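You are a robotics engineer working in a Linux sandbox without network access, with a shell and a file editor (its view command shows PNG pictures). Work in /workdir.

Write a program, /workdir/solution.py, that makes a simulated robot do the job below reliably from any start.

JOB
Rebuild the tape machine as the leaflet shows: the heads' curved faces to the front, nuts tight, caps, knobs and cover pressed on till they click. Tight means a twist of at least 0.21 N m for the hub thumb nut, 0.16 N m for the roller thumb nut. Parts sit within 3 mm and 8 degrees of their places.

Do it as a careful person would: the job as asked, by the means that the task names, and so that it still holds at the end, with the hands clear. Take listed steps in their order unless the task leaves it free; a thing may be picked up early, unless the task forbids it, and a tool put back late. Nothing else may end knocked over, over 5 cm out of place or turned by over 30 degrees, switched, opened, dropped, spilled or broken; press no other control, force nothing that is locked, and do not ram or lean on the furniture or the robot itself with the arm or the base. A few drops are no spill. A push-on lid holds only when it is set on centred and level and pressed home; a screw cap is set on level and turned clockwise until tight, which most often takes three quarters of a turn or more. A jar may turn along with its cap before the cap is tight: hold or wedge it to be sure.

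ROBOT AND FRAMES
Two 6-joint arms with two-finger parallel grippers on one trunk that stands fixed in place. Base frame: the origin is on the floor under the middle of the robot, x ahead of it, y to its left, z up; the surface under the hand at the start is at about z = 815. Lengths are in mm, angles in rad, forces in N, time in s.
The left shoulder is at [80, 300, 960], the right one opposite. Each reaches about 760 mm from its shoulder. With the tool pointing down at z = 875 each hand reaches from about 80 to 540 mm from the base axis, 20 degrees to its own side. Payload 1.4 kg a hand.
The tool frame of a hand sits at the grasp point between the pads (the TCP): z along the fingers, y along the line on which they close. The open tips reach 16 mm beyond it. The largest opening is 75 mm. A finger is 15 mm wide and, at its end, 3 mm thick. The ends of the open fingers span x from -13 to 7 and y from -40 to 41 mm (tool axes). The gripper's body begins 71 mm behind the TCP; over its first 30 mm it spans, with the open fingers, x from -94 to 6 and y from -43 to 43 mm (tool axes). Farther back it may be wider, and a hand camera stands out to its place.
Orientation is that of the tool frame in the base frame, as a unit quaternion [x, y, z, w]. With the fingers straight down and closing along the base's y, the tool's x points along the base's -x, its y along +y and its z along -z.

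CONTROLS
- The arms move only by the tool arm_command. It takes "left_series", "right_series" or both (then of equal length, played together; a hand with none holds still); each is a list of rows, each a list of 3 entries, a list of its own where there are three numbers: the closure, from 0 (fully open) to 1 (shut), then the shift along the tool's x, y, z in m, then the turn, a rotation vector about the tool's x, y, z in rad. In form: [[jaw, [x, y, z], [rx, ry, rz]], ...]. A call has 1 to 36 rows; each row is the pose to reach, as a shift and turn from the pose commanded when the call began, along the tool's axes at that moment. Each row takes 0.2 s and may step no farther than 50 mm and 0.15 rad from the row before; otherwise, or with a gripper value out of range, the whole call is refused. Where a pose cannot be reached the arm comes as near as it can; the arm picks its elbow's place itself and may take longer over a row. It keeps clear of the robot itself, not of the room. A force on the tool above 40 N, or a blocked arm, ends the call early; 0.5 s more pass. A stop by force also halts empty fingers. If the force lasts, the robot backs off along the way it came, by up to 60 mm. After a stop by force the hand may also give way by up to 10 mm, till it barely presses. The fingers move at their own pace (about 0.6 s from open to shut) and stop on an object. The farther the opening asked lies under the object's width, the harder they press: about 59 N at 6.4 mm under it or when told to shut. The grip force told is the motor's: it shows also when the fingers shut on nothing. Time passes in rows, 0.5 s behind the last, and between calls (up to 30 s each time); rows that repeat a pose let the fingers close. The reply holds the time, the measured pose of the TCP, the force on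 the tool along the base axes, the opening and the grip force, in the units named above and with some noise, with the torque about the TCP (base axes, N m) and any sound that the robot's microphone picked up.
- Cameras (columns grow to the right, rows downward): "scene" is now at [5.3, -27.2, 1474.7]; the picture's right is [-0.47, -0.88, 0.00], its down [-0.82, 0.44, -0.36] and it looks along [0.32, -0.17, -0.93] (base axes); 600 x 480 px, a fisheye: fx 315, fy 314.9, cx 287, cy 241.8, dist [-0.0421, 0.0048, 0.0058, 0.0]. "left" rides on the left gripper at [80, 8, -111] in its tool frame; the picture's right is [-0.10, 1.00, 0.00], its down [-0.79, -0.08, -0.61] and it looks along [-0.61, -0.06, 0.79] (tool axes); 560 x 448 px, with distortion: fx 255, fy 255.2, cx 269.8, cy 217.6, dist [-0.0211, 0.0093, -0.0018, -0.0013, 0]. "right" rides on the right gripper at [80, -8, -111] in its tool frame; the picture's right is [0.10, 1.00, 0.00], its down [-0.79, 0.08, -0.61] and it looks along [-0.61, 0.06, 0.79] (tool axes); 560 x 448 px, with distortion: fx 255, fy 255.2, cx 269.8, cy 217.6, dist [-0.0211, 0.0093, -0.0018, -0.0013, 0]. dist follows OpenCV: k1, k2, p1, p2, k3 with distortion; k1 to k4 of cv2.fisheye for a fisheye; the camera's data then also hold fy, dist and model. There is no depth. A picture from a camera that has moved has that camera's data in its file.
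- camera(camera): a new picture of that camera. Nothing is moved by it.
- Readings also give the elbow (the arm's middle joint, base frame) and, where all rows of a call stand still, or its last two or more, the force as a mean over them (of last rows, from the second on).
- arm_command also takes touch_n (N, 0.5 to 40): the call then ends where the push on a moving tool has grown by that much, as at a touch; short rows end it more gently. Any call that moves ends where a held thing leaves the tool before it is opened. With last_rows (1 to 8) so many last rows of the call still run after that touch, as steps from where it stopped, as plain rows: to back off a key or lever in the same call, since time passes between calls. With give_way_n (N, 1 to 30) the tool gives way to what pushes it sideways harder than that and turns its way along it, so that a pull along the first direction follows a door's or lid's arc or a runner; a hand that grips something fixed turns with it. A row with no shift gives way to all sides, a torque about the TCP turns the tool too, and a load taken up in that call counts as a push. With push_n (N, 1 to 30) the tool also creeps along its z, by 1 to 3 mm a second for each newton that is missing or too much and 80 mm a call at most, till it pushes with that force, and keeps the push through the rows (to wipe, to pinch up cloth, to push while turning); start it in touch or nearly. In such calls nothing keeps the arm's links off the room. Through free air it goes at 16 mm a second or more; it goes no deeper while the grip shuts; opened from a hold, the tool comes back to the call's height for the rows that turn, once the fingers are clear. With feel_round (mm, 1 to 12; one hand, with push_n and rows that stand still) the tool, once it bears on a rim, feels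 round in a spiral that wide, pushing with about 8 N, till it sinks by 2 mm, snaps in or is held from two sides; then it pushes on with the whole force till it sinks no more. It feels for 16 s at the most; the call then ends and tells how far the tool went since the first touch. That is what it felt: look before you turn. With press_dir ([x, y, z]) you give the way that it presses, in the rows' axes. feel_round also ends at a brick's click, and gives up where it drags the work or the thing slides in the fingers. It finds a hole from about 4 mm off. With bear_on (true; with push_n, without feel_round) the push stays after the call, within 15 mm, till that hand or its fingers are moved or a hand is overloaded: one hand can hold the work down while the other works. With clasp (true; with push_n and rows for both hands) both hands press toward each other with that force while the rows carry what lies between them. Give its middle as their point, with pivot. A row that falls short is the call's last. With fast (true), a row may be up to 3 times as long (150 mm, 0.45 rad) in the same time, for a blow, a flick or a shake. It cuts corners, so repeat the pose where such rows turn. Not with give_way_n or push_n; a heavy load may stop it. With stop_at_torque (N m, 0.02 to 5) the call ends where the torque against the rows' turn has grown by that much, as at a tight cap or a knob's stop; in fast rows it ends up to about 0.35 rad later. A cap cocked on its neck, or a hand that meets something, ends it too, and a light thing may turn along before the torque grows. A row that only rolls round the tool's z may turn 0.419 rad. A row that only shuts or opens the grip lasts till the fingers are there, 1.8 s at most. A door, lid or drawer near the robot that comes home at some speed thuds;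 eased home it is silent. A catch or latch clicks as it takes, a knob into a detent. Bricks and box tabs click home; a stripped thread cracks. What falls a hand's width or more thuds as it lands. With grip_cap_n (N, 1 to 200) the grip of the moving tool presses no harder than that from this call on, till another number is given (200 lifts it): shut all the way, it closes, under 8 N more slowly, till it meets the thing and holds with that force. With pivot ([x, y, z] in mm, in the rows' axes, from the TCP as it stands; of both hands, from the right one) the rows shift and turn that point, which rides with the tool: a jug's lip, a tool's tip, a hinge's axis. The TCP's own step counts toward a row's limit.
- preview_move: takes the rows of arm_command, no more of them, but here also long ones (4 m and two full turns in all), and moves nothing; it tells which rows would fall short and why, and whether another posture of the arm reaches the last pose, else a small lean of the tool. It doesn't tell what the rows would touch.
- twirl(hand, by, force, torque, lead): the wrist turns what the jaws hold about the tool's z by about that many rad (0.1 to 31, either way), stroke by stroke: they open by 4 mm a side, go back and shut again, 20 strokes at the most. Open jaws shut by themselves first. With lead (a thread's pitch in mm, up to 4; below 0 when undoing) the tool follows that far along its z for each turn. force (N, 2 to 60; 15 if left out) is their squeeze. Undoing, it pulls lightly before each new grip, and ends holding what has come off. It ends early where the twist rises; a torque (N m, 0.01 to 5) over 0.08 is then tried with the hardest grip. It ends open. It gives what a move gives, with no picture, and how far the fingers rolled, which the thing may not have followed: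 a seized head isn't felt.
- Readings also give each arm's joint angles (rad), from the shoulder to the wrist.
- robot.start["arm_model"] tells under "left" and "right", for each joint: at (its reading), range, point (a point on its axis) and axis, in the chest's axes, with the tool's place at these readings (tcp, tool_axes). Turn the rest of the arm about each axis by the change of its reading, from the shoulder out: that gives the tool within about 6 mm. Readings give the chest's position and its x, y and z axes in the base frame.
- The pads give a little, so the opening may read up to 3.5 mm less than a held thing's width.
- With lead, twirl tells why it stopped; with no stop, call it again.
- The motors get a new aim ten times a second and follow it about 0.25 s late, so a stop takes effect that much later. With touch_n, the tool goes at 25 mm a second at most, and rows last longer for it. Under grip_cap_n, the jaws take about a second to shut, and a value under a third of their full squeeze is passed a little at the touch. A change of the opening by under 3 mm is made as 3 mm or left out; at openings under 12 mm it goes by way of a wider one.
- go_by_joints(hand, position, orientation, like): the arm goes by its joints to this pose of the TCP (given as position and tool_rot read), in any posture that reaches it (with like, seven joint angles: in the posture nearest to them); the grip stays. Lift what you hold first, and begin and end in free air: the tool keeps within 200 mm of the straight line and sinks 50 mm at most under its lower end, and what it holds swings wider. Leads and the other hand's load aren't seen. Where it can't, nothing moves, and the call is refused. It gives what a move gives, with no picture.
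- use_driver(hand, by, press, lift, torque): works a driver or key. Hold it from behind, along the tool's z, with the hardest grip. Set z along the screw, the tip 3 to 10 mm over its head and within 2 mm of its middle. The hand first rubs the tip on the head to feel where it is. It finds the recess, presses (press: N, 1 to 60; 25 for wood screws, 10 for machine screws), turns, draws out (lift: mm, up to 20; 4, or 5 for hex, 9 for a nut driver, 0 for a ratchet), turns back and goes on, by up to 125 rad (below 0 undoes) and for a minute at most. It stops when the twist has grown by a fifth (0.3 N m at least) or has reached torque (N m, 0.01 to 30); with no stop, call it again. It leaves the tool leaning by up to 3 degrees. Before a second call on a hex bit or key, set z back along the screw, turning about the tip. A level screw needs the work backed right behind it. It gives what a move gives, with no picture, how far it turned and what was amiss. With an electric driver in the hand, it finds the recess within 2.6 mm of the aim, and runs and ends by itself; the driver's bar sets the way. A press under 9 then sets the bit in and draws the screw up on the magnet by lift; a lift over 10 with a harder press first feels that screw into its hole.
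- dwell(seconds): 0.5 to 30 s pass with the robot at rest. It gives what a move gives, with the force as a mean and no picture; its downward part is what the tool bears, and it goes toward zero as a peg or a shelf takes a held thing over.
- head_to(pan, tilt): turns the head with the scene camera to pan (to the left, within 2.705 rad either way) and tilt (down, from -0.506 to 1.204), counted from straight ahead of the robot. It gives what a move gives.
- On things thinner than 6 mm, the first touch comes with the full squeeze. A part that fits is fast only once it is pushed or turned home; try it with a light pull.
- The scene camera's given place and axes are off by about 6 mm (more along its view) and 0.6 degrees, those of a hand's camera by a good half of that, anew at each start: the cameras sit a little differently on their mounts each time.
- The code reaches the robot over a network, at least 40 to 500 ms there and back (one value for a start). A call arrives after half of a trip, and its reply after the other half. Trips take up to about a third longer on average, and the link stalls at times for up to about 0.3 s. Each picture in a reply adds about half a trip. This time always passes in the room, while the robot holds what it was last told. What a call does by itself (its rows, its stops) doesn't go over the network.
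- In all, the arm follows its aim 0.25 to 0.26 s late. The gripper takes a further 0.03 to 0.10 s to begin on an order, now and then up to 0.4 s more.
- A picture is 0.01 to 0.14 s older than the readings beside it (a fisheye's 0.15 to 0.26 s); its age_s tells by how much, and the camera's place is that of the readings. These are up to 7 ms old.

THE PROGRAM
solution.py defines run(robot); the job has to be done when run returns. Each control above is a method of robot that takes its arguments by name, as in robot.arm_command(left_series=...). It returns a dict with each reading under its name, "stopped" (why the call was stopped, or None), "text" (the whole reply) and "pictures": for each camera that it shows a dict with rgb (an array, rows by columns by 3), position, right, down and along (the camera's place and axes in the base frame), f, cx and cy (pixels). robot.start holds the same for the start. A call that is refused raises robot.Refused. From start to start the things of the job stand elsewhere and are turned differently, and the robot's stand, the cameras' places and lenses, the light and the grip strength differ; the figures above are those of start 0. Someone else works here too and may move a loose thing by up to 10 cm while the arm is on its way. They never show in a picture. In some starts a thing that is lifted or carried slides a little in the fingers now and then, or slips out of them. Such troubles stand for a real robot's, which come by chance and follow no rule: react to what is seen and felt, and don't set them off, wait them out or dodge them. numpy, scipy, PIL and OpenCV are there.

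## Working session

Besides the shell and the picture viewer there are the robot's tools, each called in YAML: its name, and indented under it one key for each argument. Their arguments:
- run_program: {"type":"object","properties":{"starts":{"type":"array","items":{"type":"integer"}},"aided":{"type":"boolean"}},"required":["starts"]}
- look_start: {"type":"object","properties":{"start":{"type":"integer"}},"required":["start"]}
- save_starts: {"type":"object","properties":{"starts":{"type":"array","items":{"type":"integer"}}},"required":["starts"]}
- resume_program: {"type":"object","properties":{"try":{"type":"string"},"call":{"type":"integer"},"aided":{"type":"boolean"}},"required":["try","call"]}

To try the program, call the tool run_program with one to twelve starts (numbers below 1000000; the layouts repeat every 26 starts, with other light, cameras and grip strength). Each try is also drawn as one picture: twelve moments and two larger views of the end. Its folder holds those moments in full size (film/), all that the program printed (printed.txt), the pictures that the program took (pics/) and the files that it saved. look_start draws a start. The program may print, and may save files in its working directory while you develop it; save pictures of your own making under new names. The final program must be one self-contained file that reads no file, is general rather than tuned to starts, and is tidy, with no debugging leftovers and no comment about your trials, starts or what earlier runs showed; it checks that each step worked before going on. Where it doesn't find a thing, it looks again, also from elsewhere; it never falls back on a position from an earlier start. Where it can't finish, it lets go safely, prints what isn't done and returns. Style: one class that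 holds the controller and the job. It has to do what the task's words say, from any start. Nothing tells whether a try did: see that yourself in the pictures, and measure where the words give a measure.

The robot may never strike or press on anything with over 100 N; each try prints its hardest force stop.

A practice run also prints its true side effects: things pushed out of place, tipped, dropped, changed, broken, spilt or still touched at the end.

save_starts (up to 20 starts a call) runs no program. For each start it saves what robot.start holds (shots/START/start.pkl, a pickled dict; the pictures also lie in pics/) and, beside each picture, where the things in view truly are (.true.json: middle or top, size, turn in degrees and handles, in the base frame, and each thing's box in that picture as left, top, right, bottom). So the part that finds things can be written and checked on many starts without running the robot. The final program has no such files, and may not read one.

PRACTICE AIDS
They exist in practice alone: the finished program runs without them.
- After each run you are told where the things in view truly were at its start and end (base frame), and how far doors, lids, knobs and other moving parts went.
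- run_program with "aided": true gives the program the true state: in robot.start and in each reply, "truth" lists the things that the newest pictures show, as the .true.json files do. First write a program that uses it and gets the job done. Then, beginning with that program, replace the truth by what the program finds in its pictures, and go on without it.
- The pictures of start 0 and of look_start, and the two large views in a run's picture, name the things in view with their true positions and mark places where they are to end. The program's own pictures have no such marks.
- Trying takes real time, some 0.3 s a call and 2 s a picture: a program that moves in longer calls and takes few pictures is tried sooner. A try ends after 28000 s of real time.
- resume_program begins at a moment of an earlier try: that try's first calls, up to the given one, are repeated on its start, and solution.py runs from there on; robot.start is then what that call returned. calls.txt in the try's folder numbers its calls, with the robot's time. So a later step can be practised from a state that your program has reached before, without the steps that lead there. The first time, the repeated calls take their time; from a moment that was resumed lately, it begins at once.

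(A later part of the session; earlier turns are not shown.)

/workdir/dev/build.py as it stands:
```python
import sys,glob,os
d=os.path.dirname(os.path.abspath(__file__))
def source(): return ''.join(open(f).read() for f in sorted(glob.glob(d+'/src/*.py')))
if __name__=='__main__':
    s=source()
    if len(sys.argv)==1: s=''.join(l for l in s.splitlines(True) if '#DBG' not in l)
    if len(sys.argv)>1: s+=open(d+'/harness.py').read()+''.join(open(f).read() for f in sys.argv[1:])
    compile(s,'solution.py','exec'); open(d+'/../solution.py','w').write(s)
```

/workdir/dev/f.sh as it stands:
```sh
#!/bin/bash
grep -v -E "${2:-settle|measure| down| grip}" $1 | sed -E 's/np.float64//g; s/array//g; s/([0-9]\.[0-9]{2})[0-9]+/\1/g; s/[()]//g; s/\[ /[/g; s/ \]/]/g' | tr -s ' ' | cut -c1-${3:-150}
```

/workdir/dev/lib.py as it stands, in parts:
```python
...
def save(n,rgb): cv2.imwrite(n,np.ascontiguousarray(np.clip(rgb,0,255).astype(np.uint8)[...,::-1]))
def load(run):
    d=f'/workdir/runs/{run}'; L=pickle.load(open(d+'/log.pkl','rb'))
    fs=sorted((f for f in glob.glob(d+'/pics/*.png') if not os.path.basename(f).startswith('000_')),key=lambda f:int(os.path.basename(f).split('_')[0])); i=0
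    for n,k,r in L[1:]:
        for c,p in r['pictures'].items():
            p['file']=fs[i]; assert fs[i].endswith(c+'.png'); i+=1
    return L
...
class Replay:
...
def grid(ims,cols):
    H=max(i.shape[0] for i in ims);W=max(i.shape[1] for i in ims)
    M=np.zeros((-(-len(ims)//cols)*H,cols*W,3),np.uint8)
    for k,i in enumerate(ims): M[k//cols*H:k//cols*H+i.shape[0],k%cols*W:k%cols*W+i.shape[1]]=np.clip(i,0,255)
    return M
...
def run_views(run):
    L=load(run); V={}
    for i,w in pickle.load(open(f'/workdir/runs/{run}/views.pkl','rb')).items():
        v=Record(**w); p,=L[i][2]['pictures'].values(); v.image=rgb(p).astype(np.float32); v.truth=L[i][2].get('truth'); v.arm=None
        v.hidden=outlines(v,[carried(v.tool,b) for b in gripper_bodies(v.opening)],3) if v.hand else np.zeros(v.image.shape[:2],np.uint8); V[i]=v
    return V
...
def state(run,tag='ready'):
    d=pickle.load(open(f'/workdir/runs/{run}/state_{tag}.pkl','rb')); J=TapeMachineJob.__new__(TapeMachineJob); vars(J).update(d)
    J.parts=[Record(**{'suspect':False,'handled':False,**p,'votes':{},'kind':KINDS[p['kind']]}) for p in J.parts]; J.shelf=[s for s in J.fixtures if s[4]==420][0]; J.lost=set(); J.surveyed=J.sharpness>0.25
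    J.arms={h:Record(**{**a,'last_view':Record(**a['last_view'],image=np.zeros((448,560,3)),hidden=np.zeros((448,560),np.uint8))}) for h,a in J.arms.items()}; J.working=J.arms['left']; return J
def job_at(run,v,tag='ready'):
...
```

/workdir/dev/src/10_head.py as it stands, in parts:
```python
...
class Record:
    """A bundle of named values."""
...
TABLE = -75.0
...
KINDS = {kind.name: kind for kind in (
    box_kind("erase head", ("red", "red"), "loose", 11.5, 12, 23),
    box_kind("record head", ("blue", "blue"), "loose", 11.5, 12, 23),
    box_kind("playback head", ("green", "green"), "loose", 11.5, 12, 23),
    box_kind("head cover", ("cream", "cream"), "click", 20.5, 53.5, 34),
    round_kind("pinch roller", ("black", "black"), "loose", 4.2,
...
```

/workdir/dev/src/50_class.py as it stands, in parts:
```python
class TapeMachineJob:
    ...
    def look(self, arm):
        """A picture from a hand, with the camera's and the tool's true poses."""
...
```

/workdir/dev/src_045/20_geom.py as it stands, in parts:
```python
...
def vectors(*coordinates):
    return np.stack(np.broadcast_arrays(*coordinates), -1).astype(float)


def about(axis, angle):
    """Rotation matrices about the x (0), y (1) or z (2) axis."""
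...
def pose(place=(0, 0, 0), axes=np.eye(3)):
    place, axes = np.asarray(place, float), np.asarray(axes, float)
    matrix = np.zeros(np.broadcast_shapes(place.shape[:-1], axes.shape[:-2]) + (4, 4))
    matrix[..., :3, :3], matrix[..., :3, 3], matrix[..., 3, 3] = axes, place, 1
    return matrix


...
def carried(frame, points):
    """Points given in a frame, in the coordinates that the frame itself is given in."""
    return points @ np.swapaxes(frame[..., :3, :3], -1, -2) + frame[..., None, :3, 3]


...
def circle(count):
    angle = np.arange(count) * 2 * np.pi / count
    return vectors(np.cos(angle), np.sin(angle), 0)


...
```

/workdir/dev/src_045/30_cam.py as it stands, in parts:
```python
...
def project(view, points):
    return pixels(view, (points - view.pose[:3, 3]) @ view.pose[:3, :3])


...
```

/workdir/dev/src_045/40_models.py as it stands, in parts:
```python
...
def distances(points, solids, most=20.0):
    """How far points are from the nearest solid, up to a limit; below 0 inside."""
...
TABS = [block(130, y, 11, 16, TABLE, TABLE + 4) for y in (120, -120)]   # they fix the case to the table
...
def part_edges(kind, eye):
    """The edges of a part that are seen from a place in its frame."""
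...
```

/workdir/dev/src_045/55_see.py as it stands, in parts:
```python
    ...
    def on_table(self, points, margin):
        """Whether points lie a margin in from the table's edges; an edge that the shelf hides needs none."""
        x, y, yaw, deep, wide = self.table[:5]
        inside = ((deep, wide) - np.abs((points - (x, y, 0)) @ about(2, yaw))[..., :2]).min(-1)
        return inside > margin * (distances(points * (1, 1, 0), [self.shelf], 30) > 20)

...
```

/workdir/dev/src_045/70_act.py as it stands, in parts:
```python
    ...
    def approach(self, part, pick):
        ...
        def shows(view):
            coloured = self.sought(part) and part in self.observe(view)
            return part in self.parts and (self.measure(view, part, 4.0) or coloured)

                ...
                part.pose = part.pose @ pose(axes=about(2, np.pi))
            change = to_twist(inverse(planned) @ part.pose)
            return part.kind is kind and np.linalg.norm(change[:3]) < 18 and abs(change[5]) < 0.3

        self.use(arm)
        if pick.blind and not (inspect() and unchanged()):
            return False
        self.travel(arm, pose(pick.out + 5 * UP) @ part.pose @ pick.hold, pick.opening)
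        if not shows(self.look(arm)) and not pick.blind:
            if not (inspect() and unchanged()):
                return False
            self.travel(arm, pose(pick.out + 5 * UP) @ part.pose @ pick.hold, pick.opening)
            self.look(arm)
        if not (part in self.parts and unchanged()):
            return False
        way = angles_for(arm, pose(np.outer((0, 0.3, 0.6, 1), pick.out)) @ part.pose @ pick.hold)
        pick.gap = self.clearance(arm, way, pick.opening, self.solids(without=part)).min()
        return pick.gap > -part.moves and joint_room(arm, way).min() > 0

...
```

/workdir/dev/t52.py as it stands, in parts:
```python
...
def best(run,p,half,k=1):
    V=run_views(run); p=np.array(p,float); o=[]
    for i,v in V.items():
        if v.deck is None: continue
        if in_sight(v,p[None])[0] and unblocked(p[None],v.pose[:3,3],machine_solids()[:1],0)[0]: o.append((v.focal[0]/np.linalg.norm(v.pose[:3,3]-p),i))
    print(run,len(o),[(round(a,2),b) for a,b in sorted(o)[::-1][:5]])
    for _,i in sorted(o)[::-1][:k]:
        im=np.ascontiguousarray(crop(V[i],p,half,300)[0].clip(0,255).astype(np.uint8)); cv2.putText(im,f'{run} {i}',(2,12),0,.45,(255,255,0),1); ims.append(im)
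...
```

```bash
cd /workdir/dev; cp final_045.py ../solution.py; ./f.sh ../runs/048_start334/out.txt "settle|measure|held|touch|search" 170 | head -70
```

```text
READY 71.5 22 
== level knob 71.5 28 [-162. -412.] True 'right', 0.4, 0.5, 'pitch', 0.3, ''
 changed level knob [-162. -412.]
 examine 41 False level knob [0 0 1] [-156. -421. -75.] -0.0 76 85 T[-6. 9. 0.] 0
 examine 43 False level knob [0 0 1] [-161. -410. -75.] 0.0 76 79 T[-1. -2. 0.] 0
 examine 45 False level knob [0 0 1] [-162. -413. -75.] 0.0 81 85 T[0. 1. 0.] 0
== level knob 125.2 46 [-162. -413.] True 'right', 0.4, 0.5, 'pitch', 0.3, ''
 changed level knob [-162. -413.]
== level knob 197.2 67 [-87. 378.] True 'left', 0.2, 0.2, 'pitch', 0.0, ''
 changed level knob [-87. 378.]
 examine 70 True level knob [0 0 1] [-25. 368. -75.] -0.0 83 85 T[1. -1. 0.] 0
 examine 72 True level knob [0 0 1] [-25. 368. -75.] -0.0 81 85 T[1. -1. 0.] 0
 examine 74 False level knob [0 0 1] [-25. 368. -75.] -0.0 83 85 T[1. -1. 0.] 0
== level knob 223.3 75 [-25. 368.] True 'left', 0.2, 0.2, 'pitch', 0.0, ''
 down [-1.7 -0.62 -2.6]
 grip 22.8 24.0 [1.48 -0.48 1.99]
 peck [2.29 5.55] [1.86 6.02 12.79] 13.0 8.9
 peck [0.25 -0.25] [-0.83 -1.07 12.44] 12.8 9.5
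 peck [0.5 0.] [1.09 0.13 1.14] 12.6 1.9
 IN level knob 3 sight [0.47 -0.26 -0.84] across [0.38 0.92] middle [0.31 -0.17] landed [1.09 0.13 1.14] top -0.38
 home [0. -0.1 1.12] [-0.9 -0.2 5.3]
 push 13 [-0. -0.4 7.7] [-0.3 -1.1 17.3] False True
 height 90 True -0.2 felt 1.1 [0.3 0.] 0.0 77 78 askew [-1.3 0.9 4.2] 77 78 T[1. 0. 0.] 0
 examine 92 True level knob [-1 0 0] [135. 137. -75.] -1.8 56 85 T[-232. -12. 77.] 0
 examine 94 True level knob [-1 0 0] [131. 132. -75.] -3.1 55 64 T[-228. -7. 77.] 0
 examine 96 False level knob [-1 0 0] [131. 132. -75.] -3.1 50 87 T[-228. -7. 77.] 0
== level knob [-1 0 0] 278.2 97 [131. 132.] True None
== push level knob 290.6 100 [136. 132.] 'left', -0.62, False, [-0.99, 0.13], 15.0, 165, 6.7, [0.11, -0.01, 0.99]
== rake left 290.6 100 [-169. -357. -75.] inf
== aside head cover 290.6 100 [-169. -357.] 'left', 0.5, 1.8, [-80., 420., -75.]
== push level knob 319.1 102 [136. 132.] 'left', -0.62, False, [-0.99, 0.13], 15.0, 165, 6.7, [0.11, -0.01, 0.99]
== rake left 319.1 102 [-178. -338. -75.] inf
== aside head cover 319.1 102 [-178. -338.] 'left', 0.4, 1.5, [-80., 420., -75.]
 down [2.01 0.32 -5.55]
 grip 40.3 41.0 [0.16 -0.48 1.7]
== push level knob 353.6 112 [136. 132.] 'left', -0.62, False, [-0.99, 0.13], 15.0, 165, 6.7, [0.11, -0.01, 0.99]
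== rake left 353.6 112 [-79. 420. -75.] 0.47
 down [-0.05 0.74 -1.24]
 grip 40.3 41.0 [0.74 0.63 -0.39]
== push level knob 375.8 119 [136. 132.] 'left', -0.62, True, [-0.99, 0.13], 15.0, 274, 6.7, [0.11, -0.01, 0.99]
 lowered 0 [-2.03 1.02 -6.09] [0.3 -0.2 0.8]
 pushed 0 [0.5 -0.14 1.69] [-1.3 0.9 0.2]
 pushed 20 [-2.24 0.18 1.39] [3.2 0.1 -2.9]
 now True level knob [123. 133.] T[-220. -8. 77.] 0
== push level knob 408.7 131 [123. 133.] None
== push level knob 408.7 131 [123. 133.] None
== aside hub thumb nut 433.9 135 [140. 230.] 'left', 0.5, 1.0, [40., 340., -75.]
 down [-1.59 -0.34 -2.65]
 grip 30.7 32.0 [0.45 0.13 1.48]
== push level knob 461.1 145 [123. 133.] None
== push level knob 461.1 145 [123. 133.] None
== push level knob 461.1 145 [123. 133.] None
== push level knob 461.1 145 [123. 133.] None
== push level knob 461.1 145 [123. 133.] None
 TROUBLE 474.5 no hand could take hold of the level knob
== level knob [-1 0 0] 476.9 149 [123. 133.] True None
== push level knob 484.9 151 [123. 133.] None
== push level knob 484.9 151 [123. 133.] None
== push level knob 484.9 151 [123. 133.] None
== push level knob 484.9 151 [123. 133.] None
== push level knob 484.9 151 [123. 133.] None
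== push level knob 484.9 151 [123. 133.] None
== push level knob 484.9 151 [123. 133.] None
 TROUBLE 508.4 no hand could take hold of the level knob
== level knob [-1 0 0] 510.9 155 [123. 133.] True None
 TROUBLE 600.1 no hand could take hold of the level knob
 examine 185 False level knob [0 0 1] [-163. -412. -75.] -0.0 73 85 T[66. 537. 77.] 0
 examine 187 True level knob [0 0 1] [-162. -410. -75.] -0.0 76 80 T[65. 535. 77.] 0
 examine 189 True level knob [0 0 1] [-161. -412. -75.] -0.0 79 83 T[64. 537. 77.] 0
== level knob 622.9 190 [-161. -412.] True 'right', 0.4, 0.5, 'pitch', 0.3, ''
```

```bash
cd /workdir/dev; ./f.sh ../runs/048_start334/out.txt "XXX" 170 | sed -n '1,22p'; echo ...; ./f.sh ../runs/048_start334/out.txt "XXX" 190 | awk '/622.9/{f=1} f' | head -60; grep -n "TABS" src/*.py | cut -c1-200
```

```text
READY 71.5 22 
== level knob 71.5 28 [-162. -412.] True 'right', 0.4, 0.5, 'pitch', 0.3, ''
 changed level knob [-162. -412.]
 search ['level knob'] 0 5125
 examine 41 False level knob [0 0 1] [-156. -421. -75.] -0.0 76 85 T[-6. 9. 0.] 0
 examine 43 False level knob [0 0 1] [-161. -410. -75.] 0.0 76 79 T[-1. -2. 0.] 0
 examine 45 False level knob [0 0 1] [-162. -413. -75.] 0.0 81 85 T[0. 1. 0.] 0
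== level knob 125.2 46 [-162. -413.] True 'right', 0.4, 0.5, 'pitch', 0.3, ''
 changed level knob [-162. -413.]
 search ['level knob'] 0 4932
 search ['level knob'] 1 1808
 search ['level knob'] 2 1413
 search ['level knob'] 3 1254
== level knob 197.2 67 [-87. 378.] True 'left', 0.2, 0.2, 'pitch', 0.0, ''
 changed level knob [-87. 378.]
 examine 70 True level knob [0 0 1] [-25. 368. -75.] -0.0 83 85 T[1. -1. 0.] 0
 examine 72 True level knob [0 0 1] [-25. 368. -75.] -0.0 81 85 T[1. -1. 0.] 0
 examine 74 False level knob [0 0 1] [-25. 368. -75.] -0.0 83 85 T[1. -1. 0.] 0
== level knob 223.3 75 [-25. 368.] True 'left', 0.2, 0.2, 'pitch', 0.0, ''
 measure 76 False [2. 1.7 1.2] [-0.3 0.5 0.1] 76 80
 settle [0.04 2.15 -6.88]
 settle [0.65 -0.12 2.26]
...
== level knob 622.9 190 [-161. -412.] True 'right', 0.4, 0.5, 'pitch', 0.3, ''
 measure 191 False [2.8 1.6 1.8] [0.5 -0.3 -0.] 72 74
 settle [-1.67 1.15 -6.37]
 settle [1.93 0.31 0.98]
 SHORT row 3 row 3: the arm would meet the robot's body; short by 6.0 mm and 0.0 rad
 measure 194 False [3.5 1.6 2.2] [0.1 -0.5 0.5] 70 72
 down [-0.13 0.56 -12.4]
 SHORT row 1 row 1: the arm would meet the robot's body; short by 5.0 mm and 0.0 rad
 TROUBLE 642.0 the fingers did not come down round the level knob
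== level knob 644.5 199 [-162. -411.] True 'right', 0.5, 0.6, 'pitch', 0.3, ''
 measure 201 False [2.6 1.3 1.8] [0.3 0.6 0.1] 71 73
 settle [0.22 1.16 -4.45]
 settle [2.52 -2.06 0.71]
 settle [0.14 0.12 0.73]
 measure 205 False [3.7 1.4 2.3] [0.1 -0.6 0.3] 71 71
 down [-0.95 -0.65 -0.96]
 grip 22.8 24.0 [-1.05 -0.28 -0.83]
 held 208 True [0.6 0.3 -0.6] [-0. -0.2 -0. -0.4] 66 71 
 peck [-5.2 3.] [-3.29 0.89 11.56] 13.0 6.4
 peck [0.5 0.75] [1.77 1.38 11.65] 11.6 7.5
 peck [0.25 0.75] [1.37 0.38 11.39] 11.6 7.5
 peck [0. 1.] [0.17 2.07 11.48] 11.6 7.8
 TROUBLE 686.0 stopped in row 7 right hand: the force on the tool passed its limit at 40 N the readings are from after the stop; the commanded pose is now the measured one
 held 218 True [0.3 0.1 -0.2] [-0.1 -0.2 -0. -0.2] 66 71 
 examine 222 True level knob [0 0 1] [-91. -141. 0.] 0.0 76 78 T[-6. 266. 2.] 0
 examine 224 True level knob [0 0 1] [-91. -141. 0.] 0.0 85 85 T[-6. 266. 2.] 0
 examine 226 True level knob [0 0 1] [-91. -141. 0.] 0.0 85 85 T[-6. 266. 2.] 0
== level knob 712.7 227 [-91. -141.] True 'left', 0.8, 0.9, 'pitch', 0.1, ''
 measure 229 True [0.1 0.2 0.2] [-0.3 0. -0.1] 77 77
 settle [-0.44 0.87 -11.46]
 settle [1.14 -0.16 7.51]
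 settle [-0.63 -0.13 -0.69]
 measure 233 True [0.1 0.1 0.1] [0.1 -0.1 0.1] 74 74
 down [-0.56 -0.25 -2.15]
 grip 22.8 24.0 [-0.36 0.66 -0.97]
 held 236 True [0.7 0.4 0.1] [-0.4 0.6 -0. -0.1] 69 73 
 peck [3.01 5.19] [2.66 6.38 13.04] 13.0 9.2
 peck [0.25 -0.25] [1.22 0.06 1.55] 13.0 4.0
 IN level knob 2 sight [0.49 -0.35 -0.8] across [0.5 0.86] middle [0.19 -0.14] landed [1.22 0.06 1.55] top 0.04
 home [0.23 -0.03 1.43] [-0.7 -1. 7.]
 push 13 [-0.4 -0.1 7.6] [-1.7 -0.2 19.4] False True
 height 243 True 0.0 felt 1.4 [0.2 -0.1] -0.0 75 76 askew [0.5 -0.4 -0.7] 75 76 T[1. 55. 0.] 0
REAL 636 {'arm_command': 324, 'head_to': 9, 'dwell': 7, 'camera': 73} cpu 224 sim 760.7
src/40_models.py:51:TABS = [block(130, y, 11, 16, TABLE, TABLE + 4) for y in (120, -120)]   # they fix the case to the table
src/40_models.py:57:             block(60, 0, 17.5, 57.5, 0, 4), *TABS]
src/55_see.py:43:            if matches[-1].share < (0.3 if known else 0.5) or part in shown or not self.on_table(place, 20) or distances(place, TABS) < 3:
```

```bash
cd /workdir/dev; export OMP_NUM_THREADS=1; sed -n 21,56p lib.py | cut -c1-220; cat src/45_find.py | grep -v '#DBG' | sed -n 95,260p
```

```text
            s.i+=1
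            if s.i>=len(s.L): raise EOFError
            m,kk,r=s.L[s.i]
            if m!=n: raise EOFError(f'diverged at {s.i}: {m} vs {n}')
            s.t=r.get('time',s.t); s.last=r
            return {**r,'pictures':{c:{**p,'rgb':rgb(p)} for c,p in r['pictures'].items()}}
        return f
def grid(ims,cols):
    H=max(i.shape[0] for i in ims);W=max(i.shape[1] for i in ims)
    M=np.zeros((-(-len(ims)//cols)*H,cols*W,3),np.uint8)
    for k,i in enumerate(ims): M[k//cols*H:k//cols*H+i.shape[0],k%cols*W:k%cols*W+i.shape[1]]=np.clip(i,0,255)
    return M
def cached(n):
    C=pickle.load(open(f'/workdir/dev/cache/{n}.pkl','rb'))
    C['views']=[Record(**{**w,'image':w['image'].astype(np.float32),'hidden':w['hidden'].astype(np.uint8)}) for w in C['views']]
    C['arms']={h:Record(**a) for h,a in C['arms'].items()}
    return Record(**C)
def crop(v,p,half_mm,size=200,rot=None):
    """crop round a 3D point"""
    c=project(v,np.array([p],float))[0]; dist=np.linalg.norm(v.pose[:3,3]-p); s=half_mm/dist*v.focal[0]/(size/2)
    if rot is None: rot=not v.fisheye
    g=(np.arange(size)-size/2+.5)*s*(-1 if rot else 1)
    m=np.stack(np.broadcast_arrays(c[0]+g[None],c[1]+g[:,None]),-1).astype(np.float32)
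    im=cv2.remap(v.image,m[...,0],m[...,1],cv2.INTER_CUBIC)
    return im,(lambda q:(project(v,q)-c)/s*(-1 if rot else 1)+size/2-.5)
def run_views(run):
    L=load(run); V={}
    for i,w in pickle.load(open(f'/workdir/runs/{run}/views.pkl','rb')).items():
        v=Record(**w); p,=L[i][2]['pictures'].values(); v.image=rgb(p).astype(np.float32); v.truth=L[i][2].get('truth'); v.arm=None
        v.hidden=outlines(v,[carried(v.tool,b) for b in gripper_bodies(v.opening)],3) if v.hand else np.zeros(v.image.shape[:2],np.uint8); V[i]=v
    return V
def overlay(v,kind,F,half=None,size=200,label='',more=()):
    im,f=crop(v,F[:3,3]+kind.height/2*UP,half or kind.radius*1.3+8,size); im=np.ascontiguousarray(np.clip(im,0,255).astype(np.uint8))
    for G,col in ((F,(255,0,255)),*((G,(0,255,0)) for G in more)):
        for p in f(carried(G,part_edges(kind,(inverse(G)@v.pose)[:3,3])[:,:3])): cv2.circle(im,(int(round(p[0])),int(round(p[1]))),0,col,1)
    cv2.putText(im,str(label),(2,11),0,.38,(255,255,0),1); return im
def merit(view, kind, fit):
    """How well a fit shows a part, by its edges and its colours."""
    contrast = 1.0
    if kind.name in HEAD_HUES:
        contrast = face_contrast(view, kind, fit.pose)
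    elif set(kind.paints) == {"steel", "black"} and not kind.box:
        contrast = end_contrast(view, kind, fit.pose)
    return fit.hits * fit.share * (0.3 + np.clip(contrast, -0.15, 0.3))


def lines_of_sight(view):
    """The direction in which every other pixel of every other row looks."""
    def direction(slopes):
        size = np.linalg.norm(slopes, axis=-1, keepdims=True) + 1e-9
        return np.concatenate([slopes * np.sin(size) / size, np.cos(size)] if view.fisheye else [slopes, 1 + 0 * size], -1)

    wanted = np.stack(np.meshgrid(*(np.arange(0.5, count, 2) for count in view.image.shape[1::-1])), -1)
    slopes = (wanted - view.centre) / view.focal
    for _ in range(4):
        slopes += (wanted - pixels(view, direction(slopes))) / view.focal
    return unit(direction(slopes)) @ view.pose[:3, :3].T


def read_colours(view, table, solids):
    """Note for each pixel how far it can see, whether it shows bare table or case, and how much it speaks for each paint."""
    def enlarged(layer):
        return cv2.resize(layer.astype(np.float32), view.image.shape[1::-1], interpolation=cv2.INTER_NEAREST)

    eye, rays = view.pose[:3, 3], lines_of_sight(view)
    to_table = (TABLE - eye[2]) / np.minimum(rays[..., 2], -1e-3)
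    blocked = first_hits(eye, rays, solids, 2.0)
    blocked[rays @ view.pose[:3, 2] < 0.45] = 0
    view.depth = enlarged(np.minimum(blocked, 2000)) * (view.hidden == 0)
    ground = eye + rays * to_table[..., None]
    view.solids, margin = [[*solid[:6], TABLE - 50, solid[7]] for solid in solids if solid[6] == TABLE], 6 if view.located else 14
    clear = (to_table < first_hits(eye, rays, view.solids, margin)) & (to_table < blocked)
    view.open = (enlarged(clear & (distances(ground - 20 * UP, [table]) < -10)) > 0) & (view.hidden == 0)
    case = (enlarged(first_hits(eye, rays, view.solids[:1], margin) < np.minimum(to_table, blocked)) > 0) & (view.hidden == 0)
    shaded = enlarged(distances(ground + UP, [solid for solid in solids if solid[4] > 100 and solid[7] > TABLE + 30], 60) < 60)
    tone = tones(cv2.GaussianBlur(view.image, (0, 0), 0.6))
    near = view.open & (enlarged((np.abs(ground[..., :2] - (20, 0)) < (210, 560)).all(-1)) > 0)
    if near.sum() < 2000:
        return False
    tone -= np.median(tone[near], 0)
    for widening in (2.5, 1.5):
        bare = np.exp(-((tone / np.multiply(BARE_TABLE[3:], widening)) ** 2).sum(-1) / 2) * view.open
        sums = cv2.GaussianBlur(cv2.resize(np.dstack([tone * bare[..., None], bare]), None, None, 0.125, 0.125, cv2.INTER_AREA), (0, 0), 5)
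        tone -= cv2.resize(sums[..., :3] / (sums[..., 3:] + 0.02), view.image.shape[1::-1])
    tone[view.image.min(2) > 238] = (0.6, 0.5, -0.035)
    table_only, other = 0.9 * tone_density(tone, BARE_TABLE), 0.1 * tone_density(tone, ANY_PAINT)
    bare = table_only + 0.15 * (np.maximum(shaded, case) * sum(tone_density(tone, paint) for paint in SHADOWS)
                                + case * sum(tone_density(tone, paint) for paint in CASE_PAINTS))
    view.tone, view.known = tone, view.open | case
    view.bare, view.explained = ((density / (density + other) * view.known).astype(np.float32) for density in (bare, table_only))
    view.evidence = [(np.log(0.15 + 0.85 * tone_density(tone, paint) / (bare + other)) * np.where(view.known, 1, 0.25)).astype(np.float32)
                     for paint in PAINTS.values()]
    return True


def likeness(view, kind, frames):
    """For a part at each of the poses: how much the colours speak for it, the area that shows, and its whole area."""
    faces = FACES[kind]
    points = carried(frames, faces[:, :3])
    toward = view.pose[:3, 3] - points
    spots, distance = project(view, points), np.linalg.norm(toward, axis=-1)
    area = np.maximum(((faces[:, 3:6] @ np.swapaxes(frames[:, :3, :3], 1, 2)) * toward).sum(-1), 0) / distance * faces[:, 6]
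    shown = area * (sample(view.depth, spots) > distance - 4)
    score = sum((sample(view.evidence[int(paint)], spots[:, faces[:, 7] == paint]) * shown[:, faces[:, 7] == paint]).sum(1)
                for paint in set(faces[:, 7]))
    return score, shown.sum(1), area.sum(1)


def best_match(view, kind, places):
    """The pose near some places at which a part fits the colours best."""
    yaws = np.arange(0, np.pi * (1 if kind is COVER else 2), np.pi / 6) if kind.box else np.zeros(1)
    frames = pose(places[:, None], about(2, yaws)).reshape(-1, 4, 4)
    step, match = max(3.0, kind.radius / 6), None
    while step > 0.6:
        score, shown, whole = likeness(view, kind, frames)
        score += 150 * np.minimum(distances(carried(frames, part_hull(kind)[::2]), view.solids).min(1) + 3, 0)
        best = np.argmax(score)
        if match and score[best] < match.score + 1:
            step /= 2
        match = Record(kind=kind, pose=frames[best], score=score[best], shown=shown[best], whole=whole[best])
        turns = np.array([0, 1, -1] if kind.box else [0]) * step / kind.radius
        frames = (match.pose @ pose(NEIGHBOURS[:, None] * step, about(2, turns))).reshape(-1, 4, 4)
    if np.linalg.norm(match.pose[:3, 3] - places.mean(0)) > kind.radius + 15:
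        match.score = min(match.score, 0)
    return match


def find_parts(view, places, kinds):
    """What stands at any of the places: for each thing, the best match of each of the kinds."""
    eye, found = view.pose[:3, 3], []
    foreign = cv2.GaussianBlur(view.known - view.bare, (0, 0), 1)
    in_view = sample(view.depth, project(view, places + 14 * UP)) > np.linalg.norm(places - eye, axis=-1) - 20
    places = places[in_view & (np.max([sample(foreign, project(view, places + height * UP)) for height in (8, 13)], 0) > 0.4)]
    if not 0 < len(places) < 30000:
        return found
    scores = np.max([likeness(view, kind, pose(places))[0] for kind in kinds if kind is not COVER], 0)
    for _ in range(40):
        if scores.max() < 40:
            break
        place = places[np.argmax(scores)]
        off = np.linalg.norm(places - place, axis=1)
        matches = [best_match(view, kind, places[off < kind.radius + 4][::1 + int(kind.radius ** 2 / 150)]) for kind in kinds]
        best = max(matches, key=lambda match: match.score)
        hull = carried(best.pose, part_hull(best.kind))
        covered, around = (outlines(view, [hull], margin) for margin in (2, int(6 + 12 * view.focal[0] / np.linalg.norm(place - eye))))
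        around = (around > covered) & view.known
        if (best.score > 0.6 * best.shown and best.shown > 0.2 * best.whole and view.known[covered > 0].mean() > 0.3
                and view.bare[around].sum() > 0.4 * around.sum()):
            found.append(matches)
            view.explained = np.maximum(view.explained, covered)
            for layer in view.evidence:
                layer[covered > 0] = np.minimum(layer[covered > 0], 0)
        scores[(off < 8) | (sample(covered, project(view, places + 10 * UP)) > 0)] = 0
    return found


def leaflet_solids(frame):
    """The leaflet leans back on its stand; the frame lies in the middle of its front edge."""
    return [block(*(frame[:2, 3] + frame[:2, 0] * (96 + 12 * step)), 96 - 12 * step, 210, TABLE, TABLE + 53 * (step + 1), heading_of(frame))
            for step in range(5)]


def find_furnishings(views, shelf):
    """The table's top, which may run on under the robot's shelf, and as solids the leaflet and the other large things on it."""
    def foreignness(points):
        """1 where the pictures show no bare table, -1 where they do, 0 where they can't tell."""
        return np.mean([sample(view.open * (1 - 2 * view.explained), project(view, points)) for view in views], 0)

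    grid = plan_grid((-500, -1000), (900, 1000), 5, TABLE)
    shown = foreignness(grid)
    count, labels, sizes, _ = cv2.connectedComponentsWithStats(cv2.erode((shown < -0.2).astype(np.uint8), np.ones((5, 5))))
    near = [label for label in range(1, count) if sizes[label, 4] > 200 and np.abs(grid[labels == label][:, :2]).max(1).min() < 300]
    top = grid[np.isin(labels, near)]
    top = np.vstack([top, top[distances(top * (1, 1, 0), [shelf], 60) < 44] - (40, 0, 0)])
    centre, size, turn = cv2.minAreaRect(top[:, :2].astype(np.float32))
    table = block(*centre, size[0] / 2 + 10, size[1] / 2 + 10, TABLE - 100, TABLE, np.radians(turn))

    along = np.linspace(-200, 200, 21)
    rises = np.linspace(5, 60, 8)
    inner = np.vstack([vectors(2, along, 5)] + [vectors(rises * 0.45, side * 203, rises) for side in (1, -1)])
    outer = np.vstack([vectors(-8, along, 0)] + [vectors(rises * 0.45, side * 222, rises) for side in (1, -1)])
    frames = pose(plan_grid((130, -450), (480, 450), 10, TABLE).reshape(-1, 1, 3), about(2, np.arange(-0.5, 0.51, 0.05))).reshape(-1, 4, 4)
    for step in (5, 3, 2, 1, 0):
        scores = np.concatenate([(foreignness(carried(some, inner)) - foreignness(carried(some, outer))).mean(1)
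                                 for some in np.array_split(frames, 1 + len(frames) // 5000)])
        leaflet = frames[np.argmax(scores)]
        frames = (leaflet @ pose(NEIGHBOURS[:, None] * step, about(2, np.array([0, 1, -1]) * step / 250))).reshape(-1, 4, 4)
    solids = leaflet_solids(leaflet) if scores.max() > 0.4 else []

    covered = (shown > 0) & (distances(grid - 20 * UP, [table], 1) < -5)
    for view in views:
        covered &= unblocked(grid, view.pose[:3, 3], solids, 10)
    thickness = 5 * cv2.distanceTransform(cv2.morphologyEx(covered.astype(np.uint8), cv2.MORPH_CLOSE, np.ones((3, 3))), cv2.DIST_L2, 5)
    while thickness.max() > 48:
        middle = grid.reshape(-1, 3)[np.argmax(thickness)]
        ring = circle(40)
        middles = middle + plan_grid((-40, -40), (41, 41), 3, 0).reshape(-1, 1, 3)
        contrast = foreignness(middles + ring * (SPOOL_RADIUS - 5) + 12 * UP) - foreignness(middles + ring * (SPOOL_RADIUS + 9) + 6 * UP)
        middle, radius = middles[np.argmax(contrast.mean(1)), 0], max(thickness.max(), SPOOL_RADIUS) + 8
        solids.append(cylinder(*middle[:2], radius, TABLE, TABLE + 18))
        thickness[np.linalg.norm(grid - middle, axis=-1) < radius + 20] = 0
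    return table, solids
```

```bash
cd /workdir/dev; export OMP_NUM_THREADS=1; cat > t123.py <<'E'
from lib import *
L=load('048_start334')
for i in range(209,218):
    n,k,r=L[i]
    if n=='arm_command': print(i,len(k['right_series']),np.array(r['right_position']),np.array(r['right_contact_force']),r['right_gripper_width'],np.array(r['right_joint angles']),(r['stopped'] or '')[:20],[l for l in r['text'].split('\n') if 'heard' in l or 'reach' in l])
V=run_views('048_start334'); print([ (c,v.hand,v.located) for c,v in V.items() if 27<c<52])
ims=[]
for c in [c for c in V if 28<c<50 and V[c].hand][:1]+[c for c in V if 46<c<52 and V[c].hand][:1]+[191]:
    v=V[c]; im=np.ascontiguousarray(v.image.astype(np.uint8))
    for p in project(v,carried(pose((-162,-412,TABLE)),part_edges(KINDS['level knob'],v.pose[:3,3]-(-162,-412,TABLE))[:,:3])): cv2.circle(im,(int(p[0]),int(p[1])),0,(255,0,255),1)
    J=state('048_start334'); x,y,yaw,dp,wd=J.table[:5]
    for sx in (-1,1):
        for p in project(v,carried(pose((x,y,TABLE),about(2,yaw)),vectors(sx*dp,np.linspace(-wd,wd,300),0))):
            if np.abs(p).max()<2000: cv2.circle(im,(int(p[0]),int(p[1])),0,(0,255,0),1)
    ims.append(im[::-1,::-1])
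print(J.table); save('m.png',grid(ims,3))
E
python3 t123.py
```

```text
209 8 [316.7 150.6 857.9] [1.8 1.9 6.4] 22.8 [1.05 0.89 0.   1.04 0.85 1.56 0.01]  []
210 9 [321.9 151.  858. ] [1.8 2.  7.5] 22.8 [1.04 0.9  0.   1.01 0.87 1.56 0.01]  []
211 9 [321.6 150.  857.7] [2.1 2.8 7.5] 22.8 [1.04 0.9  0.   1.02 0.87 1.55 0.01]  []
212 9 [320.3 151.8 857.8] [3.4 4.6 7.8] 22.8 [1.04 0.9  0.   1.   0.87 1.56 0.01]  []
213 9 [322.1 148.6 859.3] [3.5 6.4 0.2] 22.8 [1.04 0.9  0.   1.01 0.88 1.55 0.01] stopped in row 7 (ri []Traceback (most recent call last):
  File "/workdir/dev/t123.py", line 5, in <module>
    if n=='arm_command': print(i,len(k['right_series']),np.array(r['right_position']),np.array(r['right_contact_force']),r['right_gripper_width'],np.array(r['right_joint angles']),(r['stopped'] or '')[:20],[l for l in r['text'].split('\n') if 'heard' in l or 'reach' in l])
                                     ~^^^^^^^^^^^^^^^^
KeyError: 'right_series'
```

View /workdir/dev/m.png

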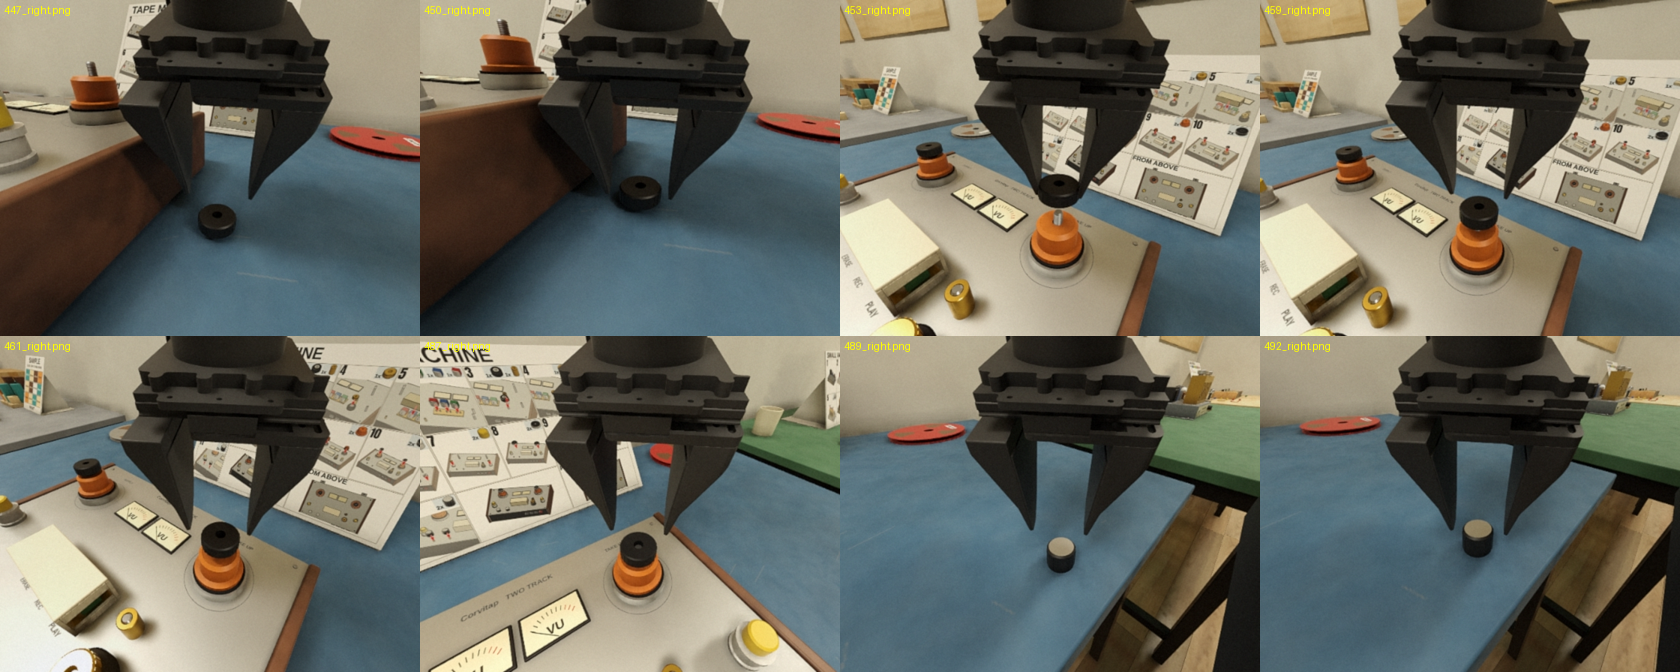

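```bash
cd /workdir/dev; export OMP_NUM_THREADS=1; sed -i "s/for i in range(209,218):/for i in range(0):/" t123.py; python3 t123.py
```

```text
[(29, 'right', False), (33, None, False), (36, None, False), (39, None, False), (41, 'right', False), (43, 'right', np.False_), (45, 'right', np.False_), (47, 'right', False), (51, None, False)]
[137.5, 2.5, np.float64(1.5707963267948966), 667.5, 352.5, 0, -175.0, -75.0]
```

View /workdir/dev/m.png

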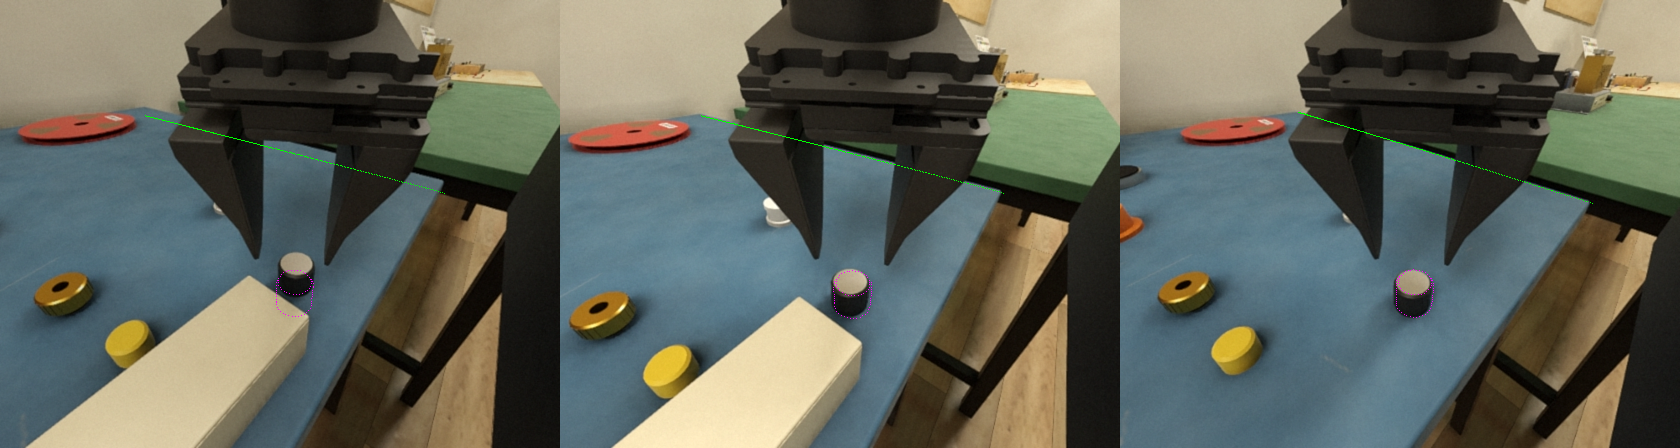

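```bash
cd /workdir/dev; export OMP_NUM_THREADS=1; cat > t124.py <<'E'
from lib import *
import traceback
r=Replay('048_start334')
import lib
G=globals()
# replay with the source of that run
src=open('../runs/048_start334/solution.py').read()
ns={}; exec(compile(src,'run','exec'),ns)
J_=ns['TapeMachineJob']; f0=J_.forget; o0=J_.observe; fp=ns['find_parts']
def forget(self,part,*a,**k):
    if self.robot.log and len(self.robot.log)>28: print('  forget',len(self.robot.log)-1,part.kind.name,part.pose[:2,3].round(),k,traceback.extract_stack()[-2].name)
    f0(self,part,*a,**k)
def find_parts(v,*a):
    out=fp(v,*a)
    if v.call in(29,47):
        for ms in out:
            b=max(ms,key=lambda m:m.score); print('  found',v.call,b.kind.name,b.pose[:2,3].round(),round(float(ns['heading_of'](b.pose)),2),round(b.score),round(b.shown),round(b.whole))
    return out
def observe(self,v):
    if v.call in(29,47): print('before',v.call,[(p.kind.name,p.pose[:2,3].round().tolist(),round(float(ns['heading_of'](p.pose)),2),round(float(p.sharpness),2)) for p in self.parts if p.pose[1,3]<-300 and p.pose[0,3]<-100])
    out=o0(self,v)
    if v.call in(29,47): print('after',v.call,[(p.kind.name,p.pose[:2,3].round().tolist(),round(float(ns['heading_of'](p.pose)),2),round(float(p.sharpness),2),p in out) for p in self.parts if p.pose[1,3]<-300 and p.pose[0,3]<-100])
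    if v.call>=47: raise SystemExit
    return out
J_.forget=forget; J_.observe=observe; ns['find_parts']=find_parts; ns['dump']=lambda *a:None
ns['experiment'](ns['Logged'](r))
E
python3 t124.py 2>&1 | tail -40 | cut -c1-330; sed -n '/^def apart/,/^def /p;/^def new_part/,/^def /p' src/*.py
```

```text
before 29 [('head cover', [-173.0, -322.0], -0.06, 0.38), ('level knob', [-162.0, -412.0], 0.0, 0.37), ('roller cap', [-121.0, -319.0], 0.0, 0.65)]
  found 29 head cover [-162. -370.] -0.04 23915 4545 4545
  found 29 head cover [-158. -301.] -0.17 5082 2269 4740
  found 29 roller thumb nut [ -46. -321.] 0.0 2216 486 486
  found 29 roller cap [-106. -330.] 0.0 1472 367 367
  forget 29 level knob [-162. -412.] {'lost': False} observe
after 29 [('head cover', [-173.0, -322.0], -0.06, 0.38, True), ('roller cap', [-106.0, -330.0], 0.0, 1.38, True)]
  forget 29 level knob [-162. -412.] {} inspect
before 47 [('head cover', [-170.0, -325.0], -0.04, 0.38), ('roller cap', [-106.0, -330.0], 0.0, 1.38), ('level knob', [-162.0, -413.0], 0.0, 1.06)]
  found 47 head cover [-169. -357.] -0.02 20147 4048 4555
  found 47 roller thumb nut [ -57. -311.] 0.0 2240 490 490
  found 47 roller cap [-116. -319.] 0.0 1681 365 365
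  found 47 guide roller [ -48. -451.] 0.0 2082 361 696
  forget 47 level knob [-162. -413.] {'lost': False} observe
after 47 [('head cover', [-169.0, -357.0], -0.02, 1.16, True), ('roller cap', [-116.0, -319.0], 0.0, 1.46, True)]
def new_part(kind, frame, suspect=False):
    """A thing that has been seen.  Its votes tell how well each kind has fitted it; a suspect may have fallen over."""
    return Record(kind=kind, pose=frame, in_hand=None, seat=None, seated=False, handy=False, moves=0, failures=0,
                  misses=0, votes={}, sharpness=0.0, suspect=suspect, handled=False, passed_over=False)


def apart(first, second):
def apart(first, second):
    """Under 1 where two sightings lie so near that they must be of one thing."""
    small, large = sorted((first, second), key=lambda thing: thing.kind.radius)
    outside = distances(small.pose[:3, 3] + 7 * UP, part_solids(large.kind, large.pose))
    return min(np.linalg.norm((small.pose - large.pose)[:3, 3]) / 26, 0.5 + outside / 12)


def head_front(across):
```

```bash
cd /workdir/dev; export OMP_NUM_THREADS=1; python3 - <<'E'
def sub(f,a,b):
    s=open(f).read(); assert s.count(a)==1,(f,a,s.count(a)); open(f,'w').write(s.replace(a,b))
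sub('src/70_act.py','''        if not shows(self.look(arm)) and not pick.blind:
''','''        if not shows(self.look(arm)) and not pick.blind:
            arm.setbacks.append(arm.angles)
''')
sub('src/55_see.py','''            if matches[-1].share < (0.3 if known else 0.5) or part in shown or not self.on_table(place, 20) or distances(place, TABS) < 3:
''','''            if (matches[-1].share < (0.3 if known else 0.5) or part in shown or not self.on_table(place, 20)
                    or distances(place, TABS) < min(best.kind.radius / 2, 7)):
''')
sub('lib.py',"Record(**{**a,'last_view'","Record(**{'setbacks':[],**a,'last_view'")
E
python3 build.py aid.py ec.py e8.py && echo built
```

```text
built
```

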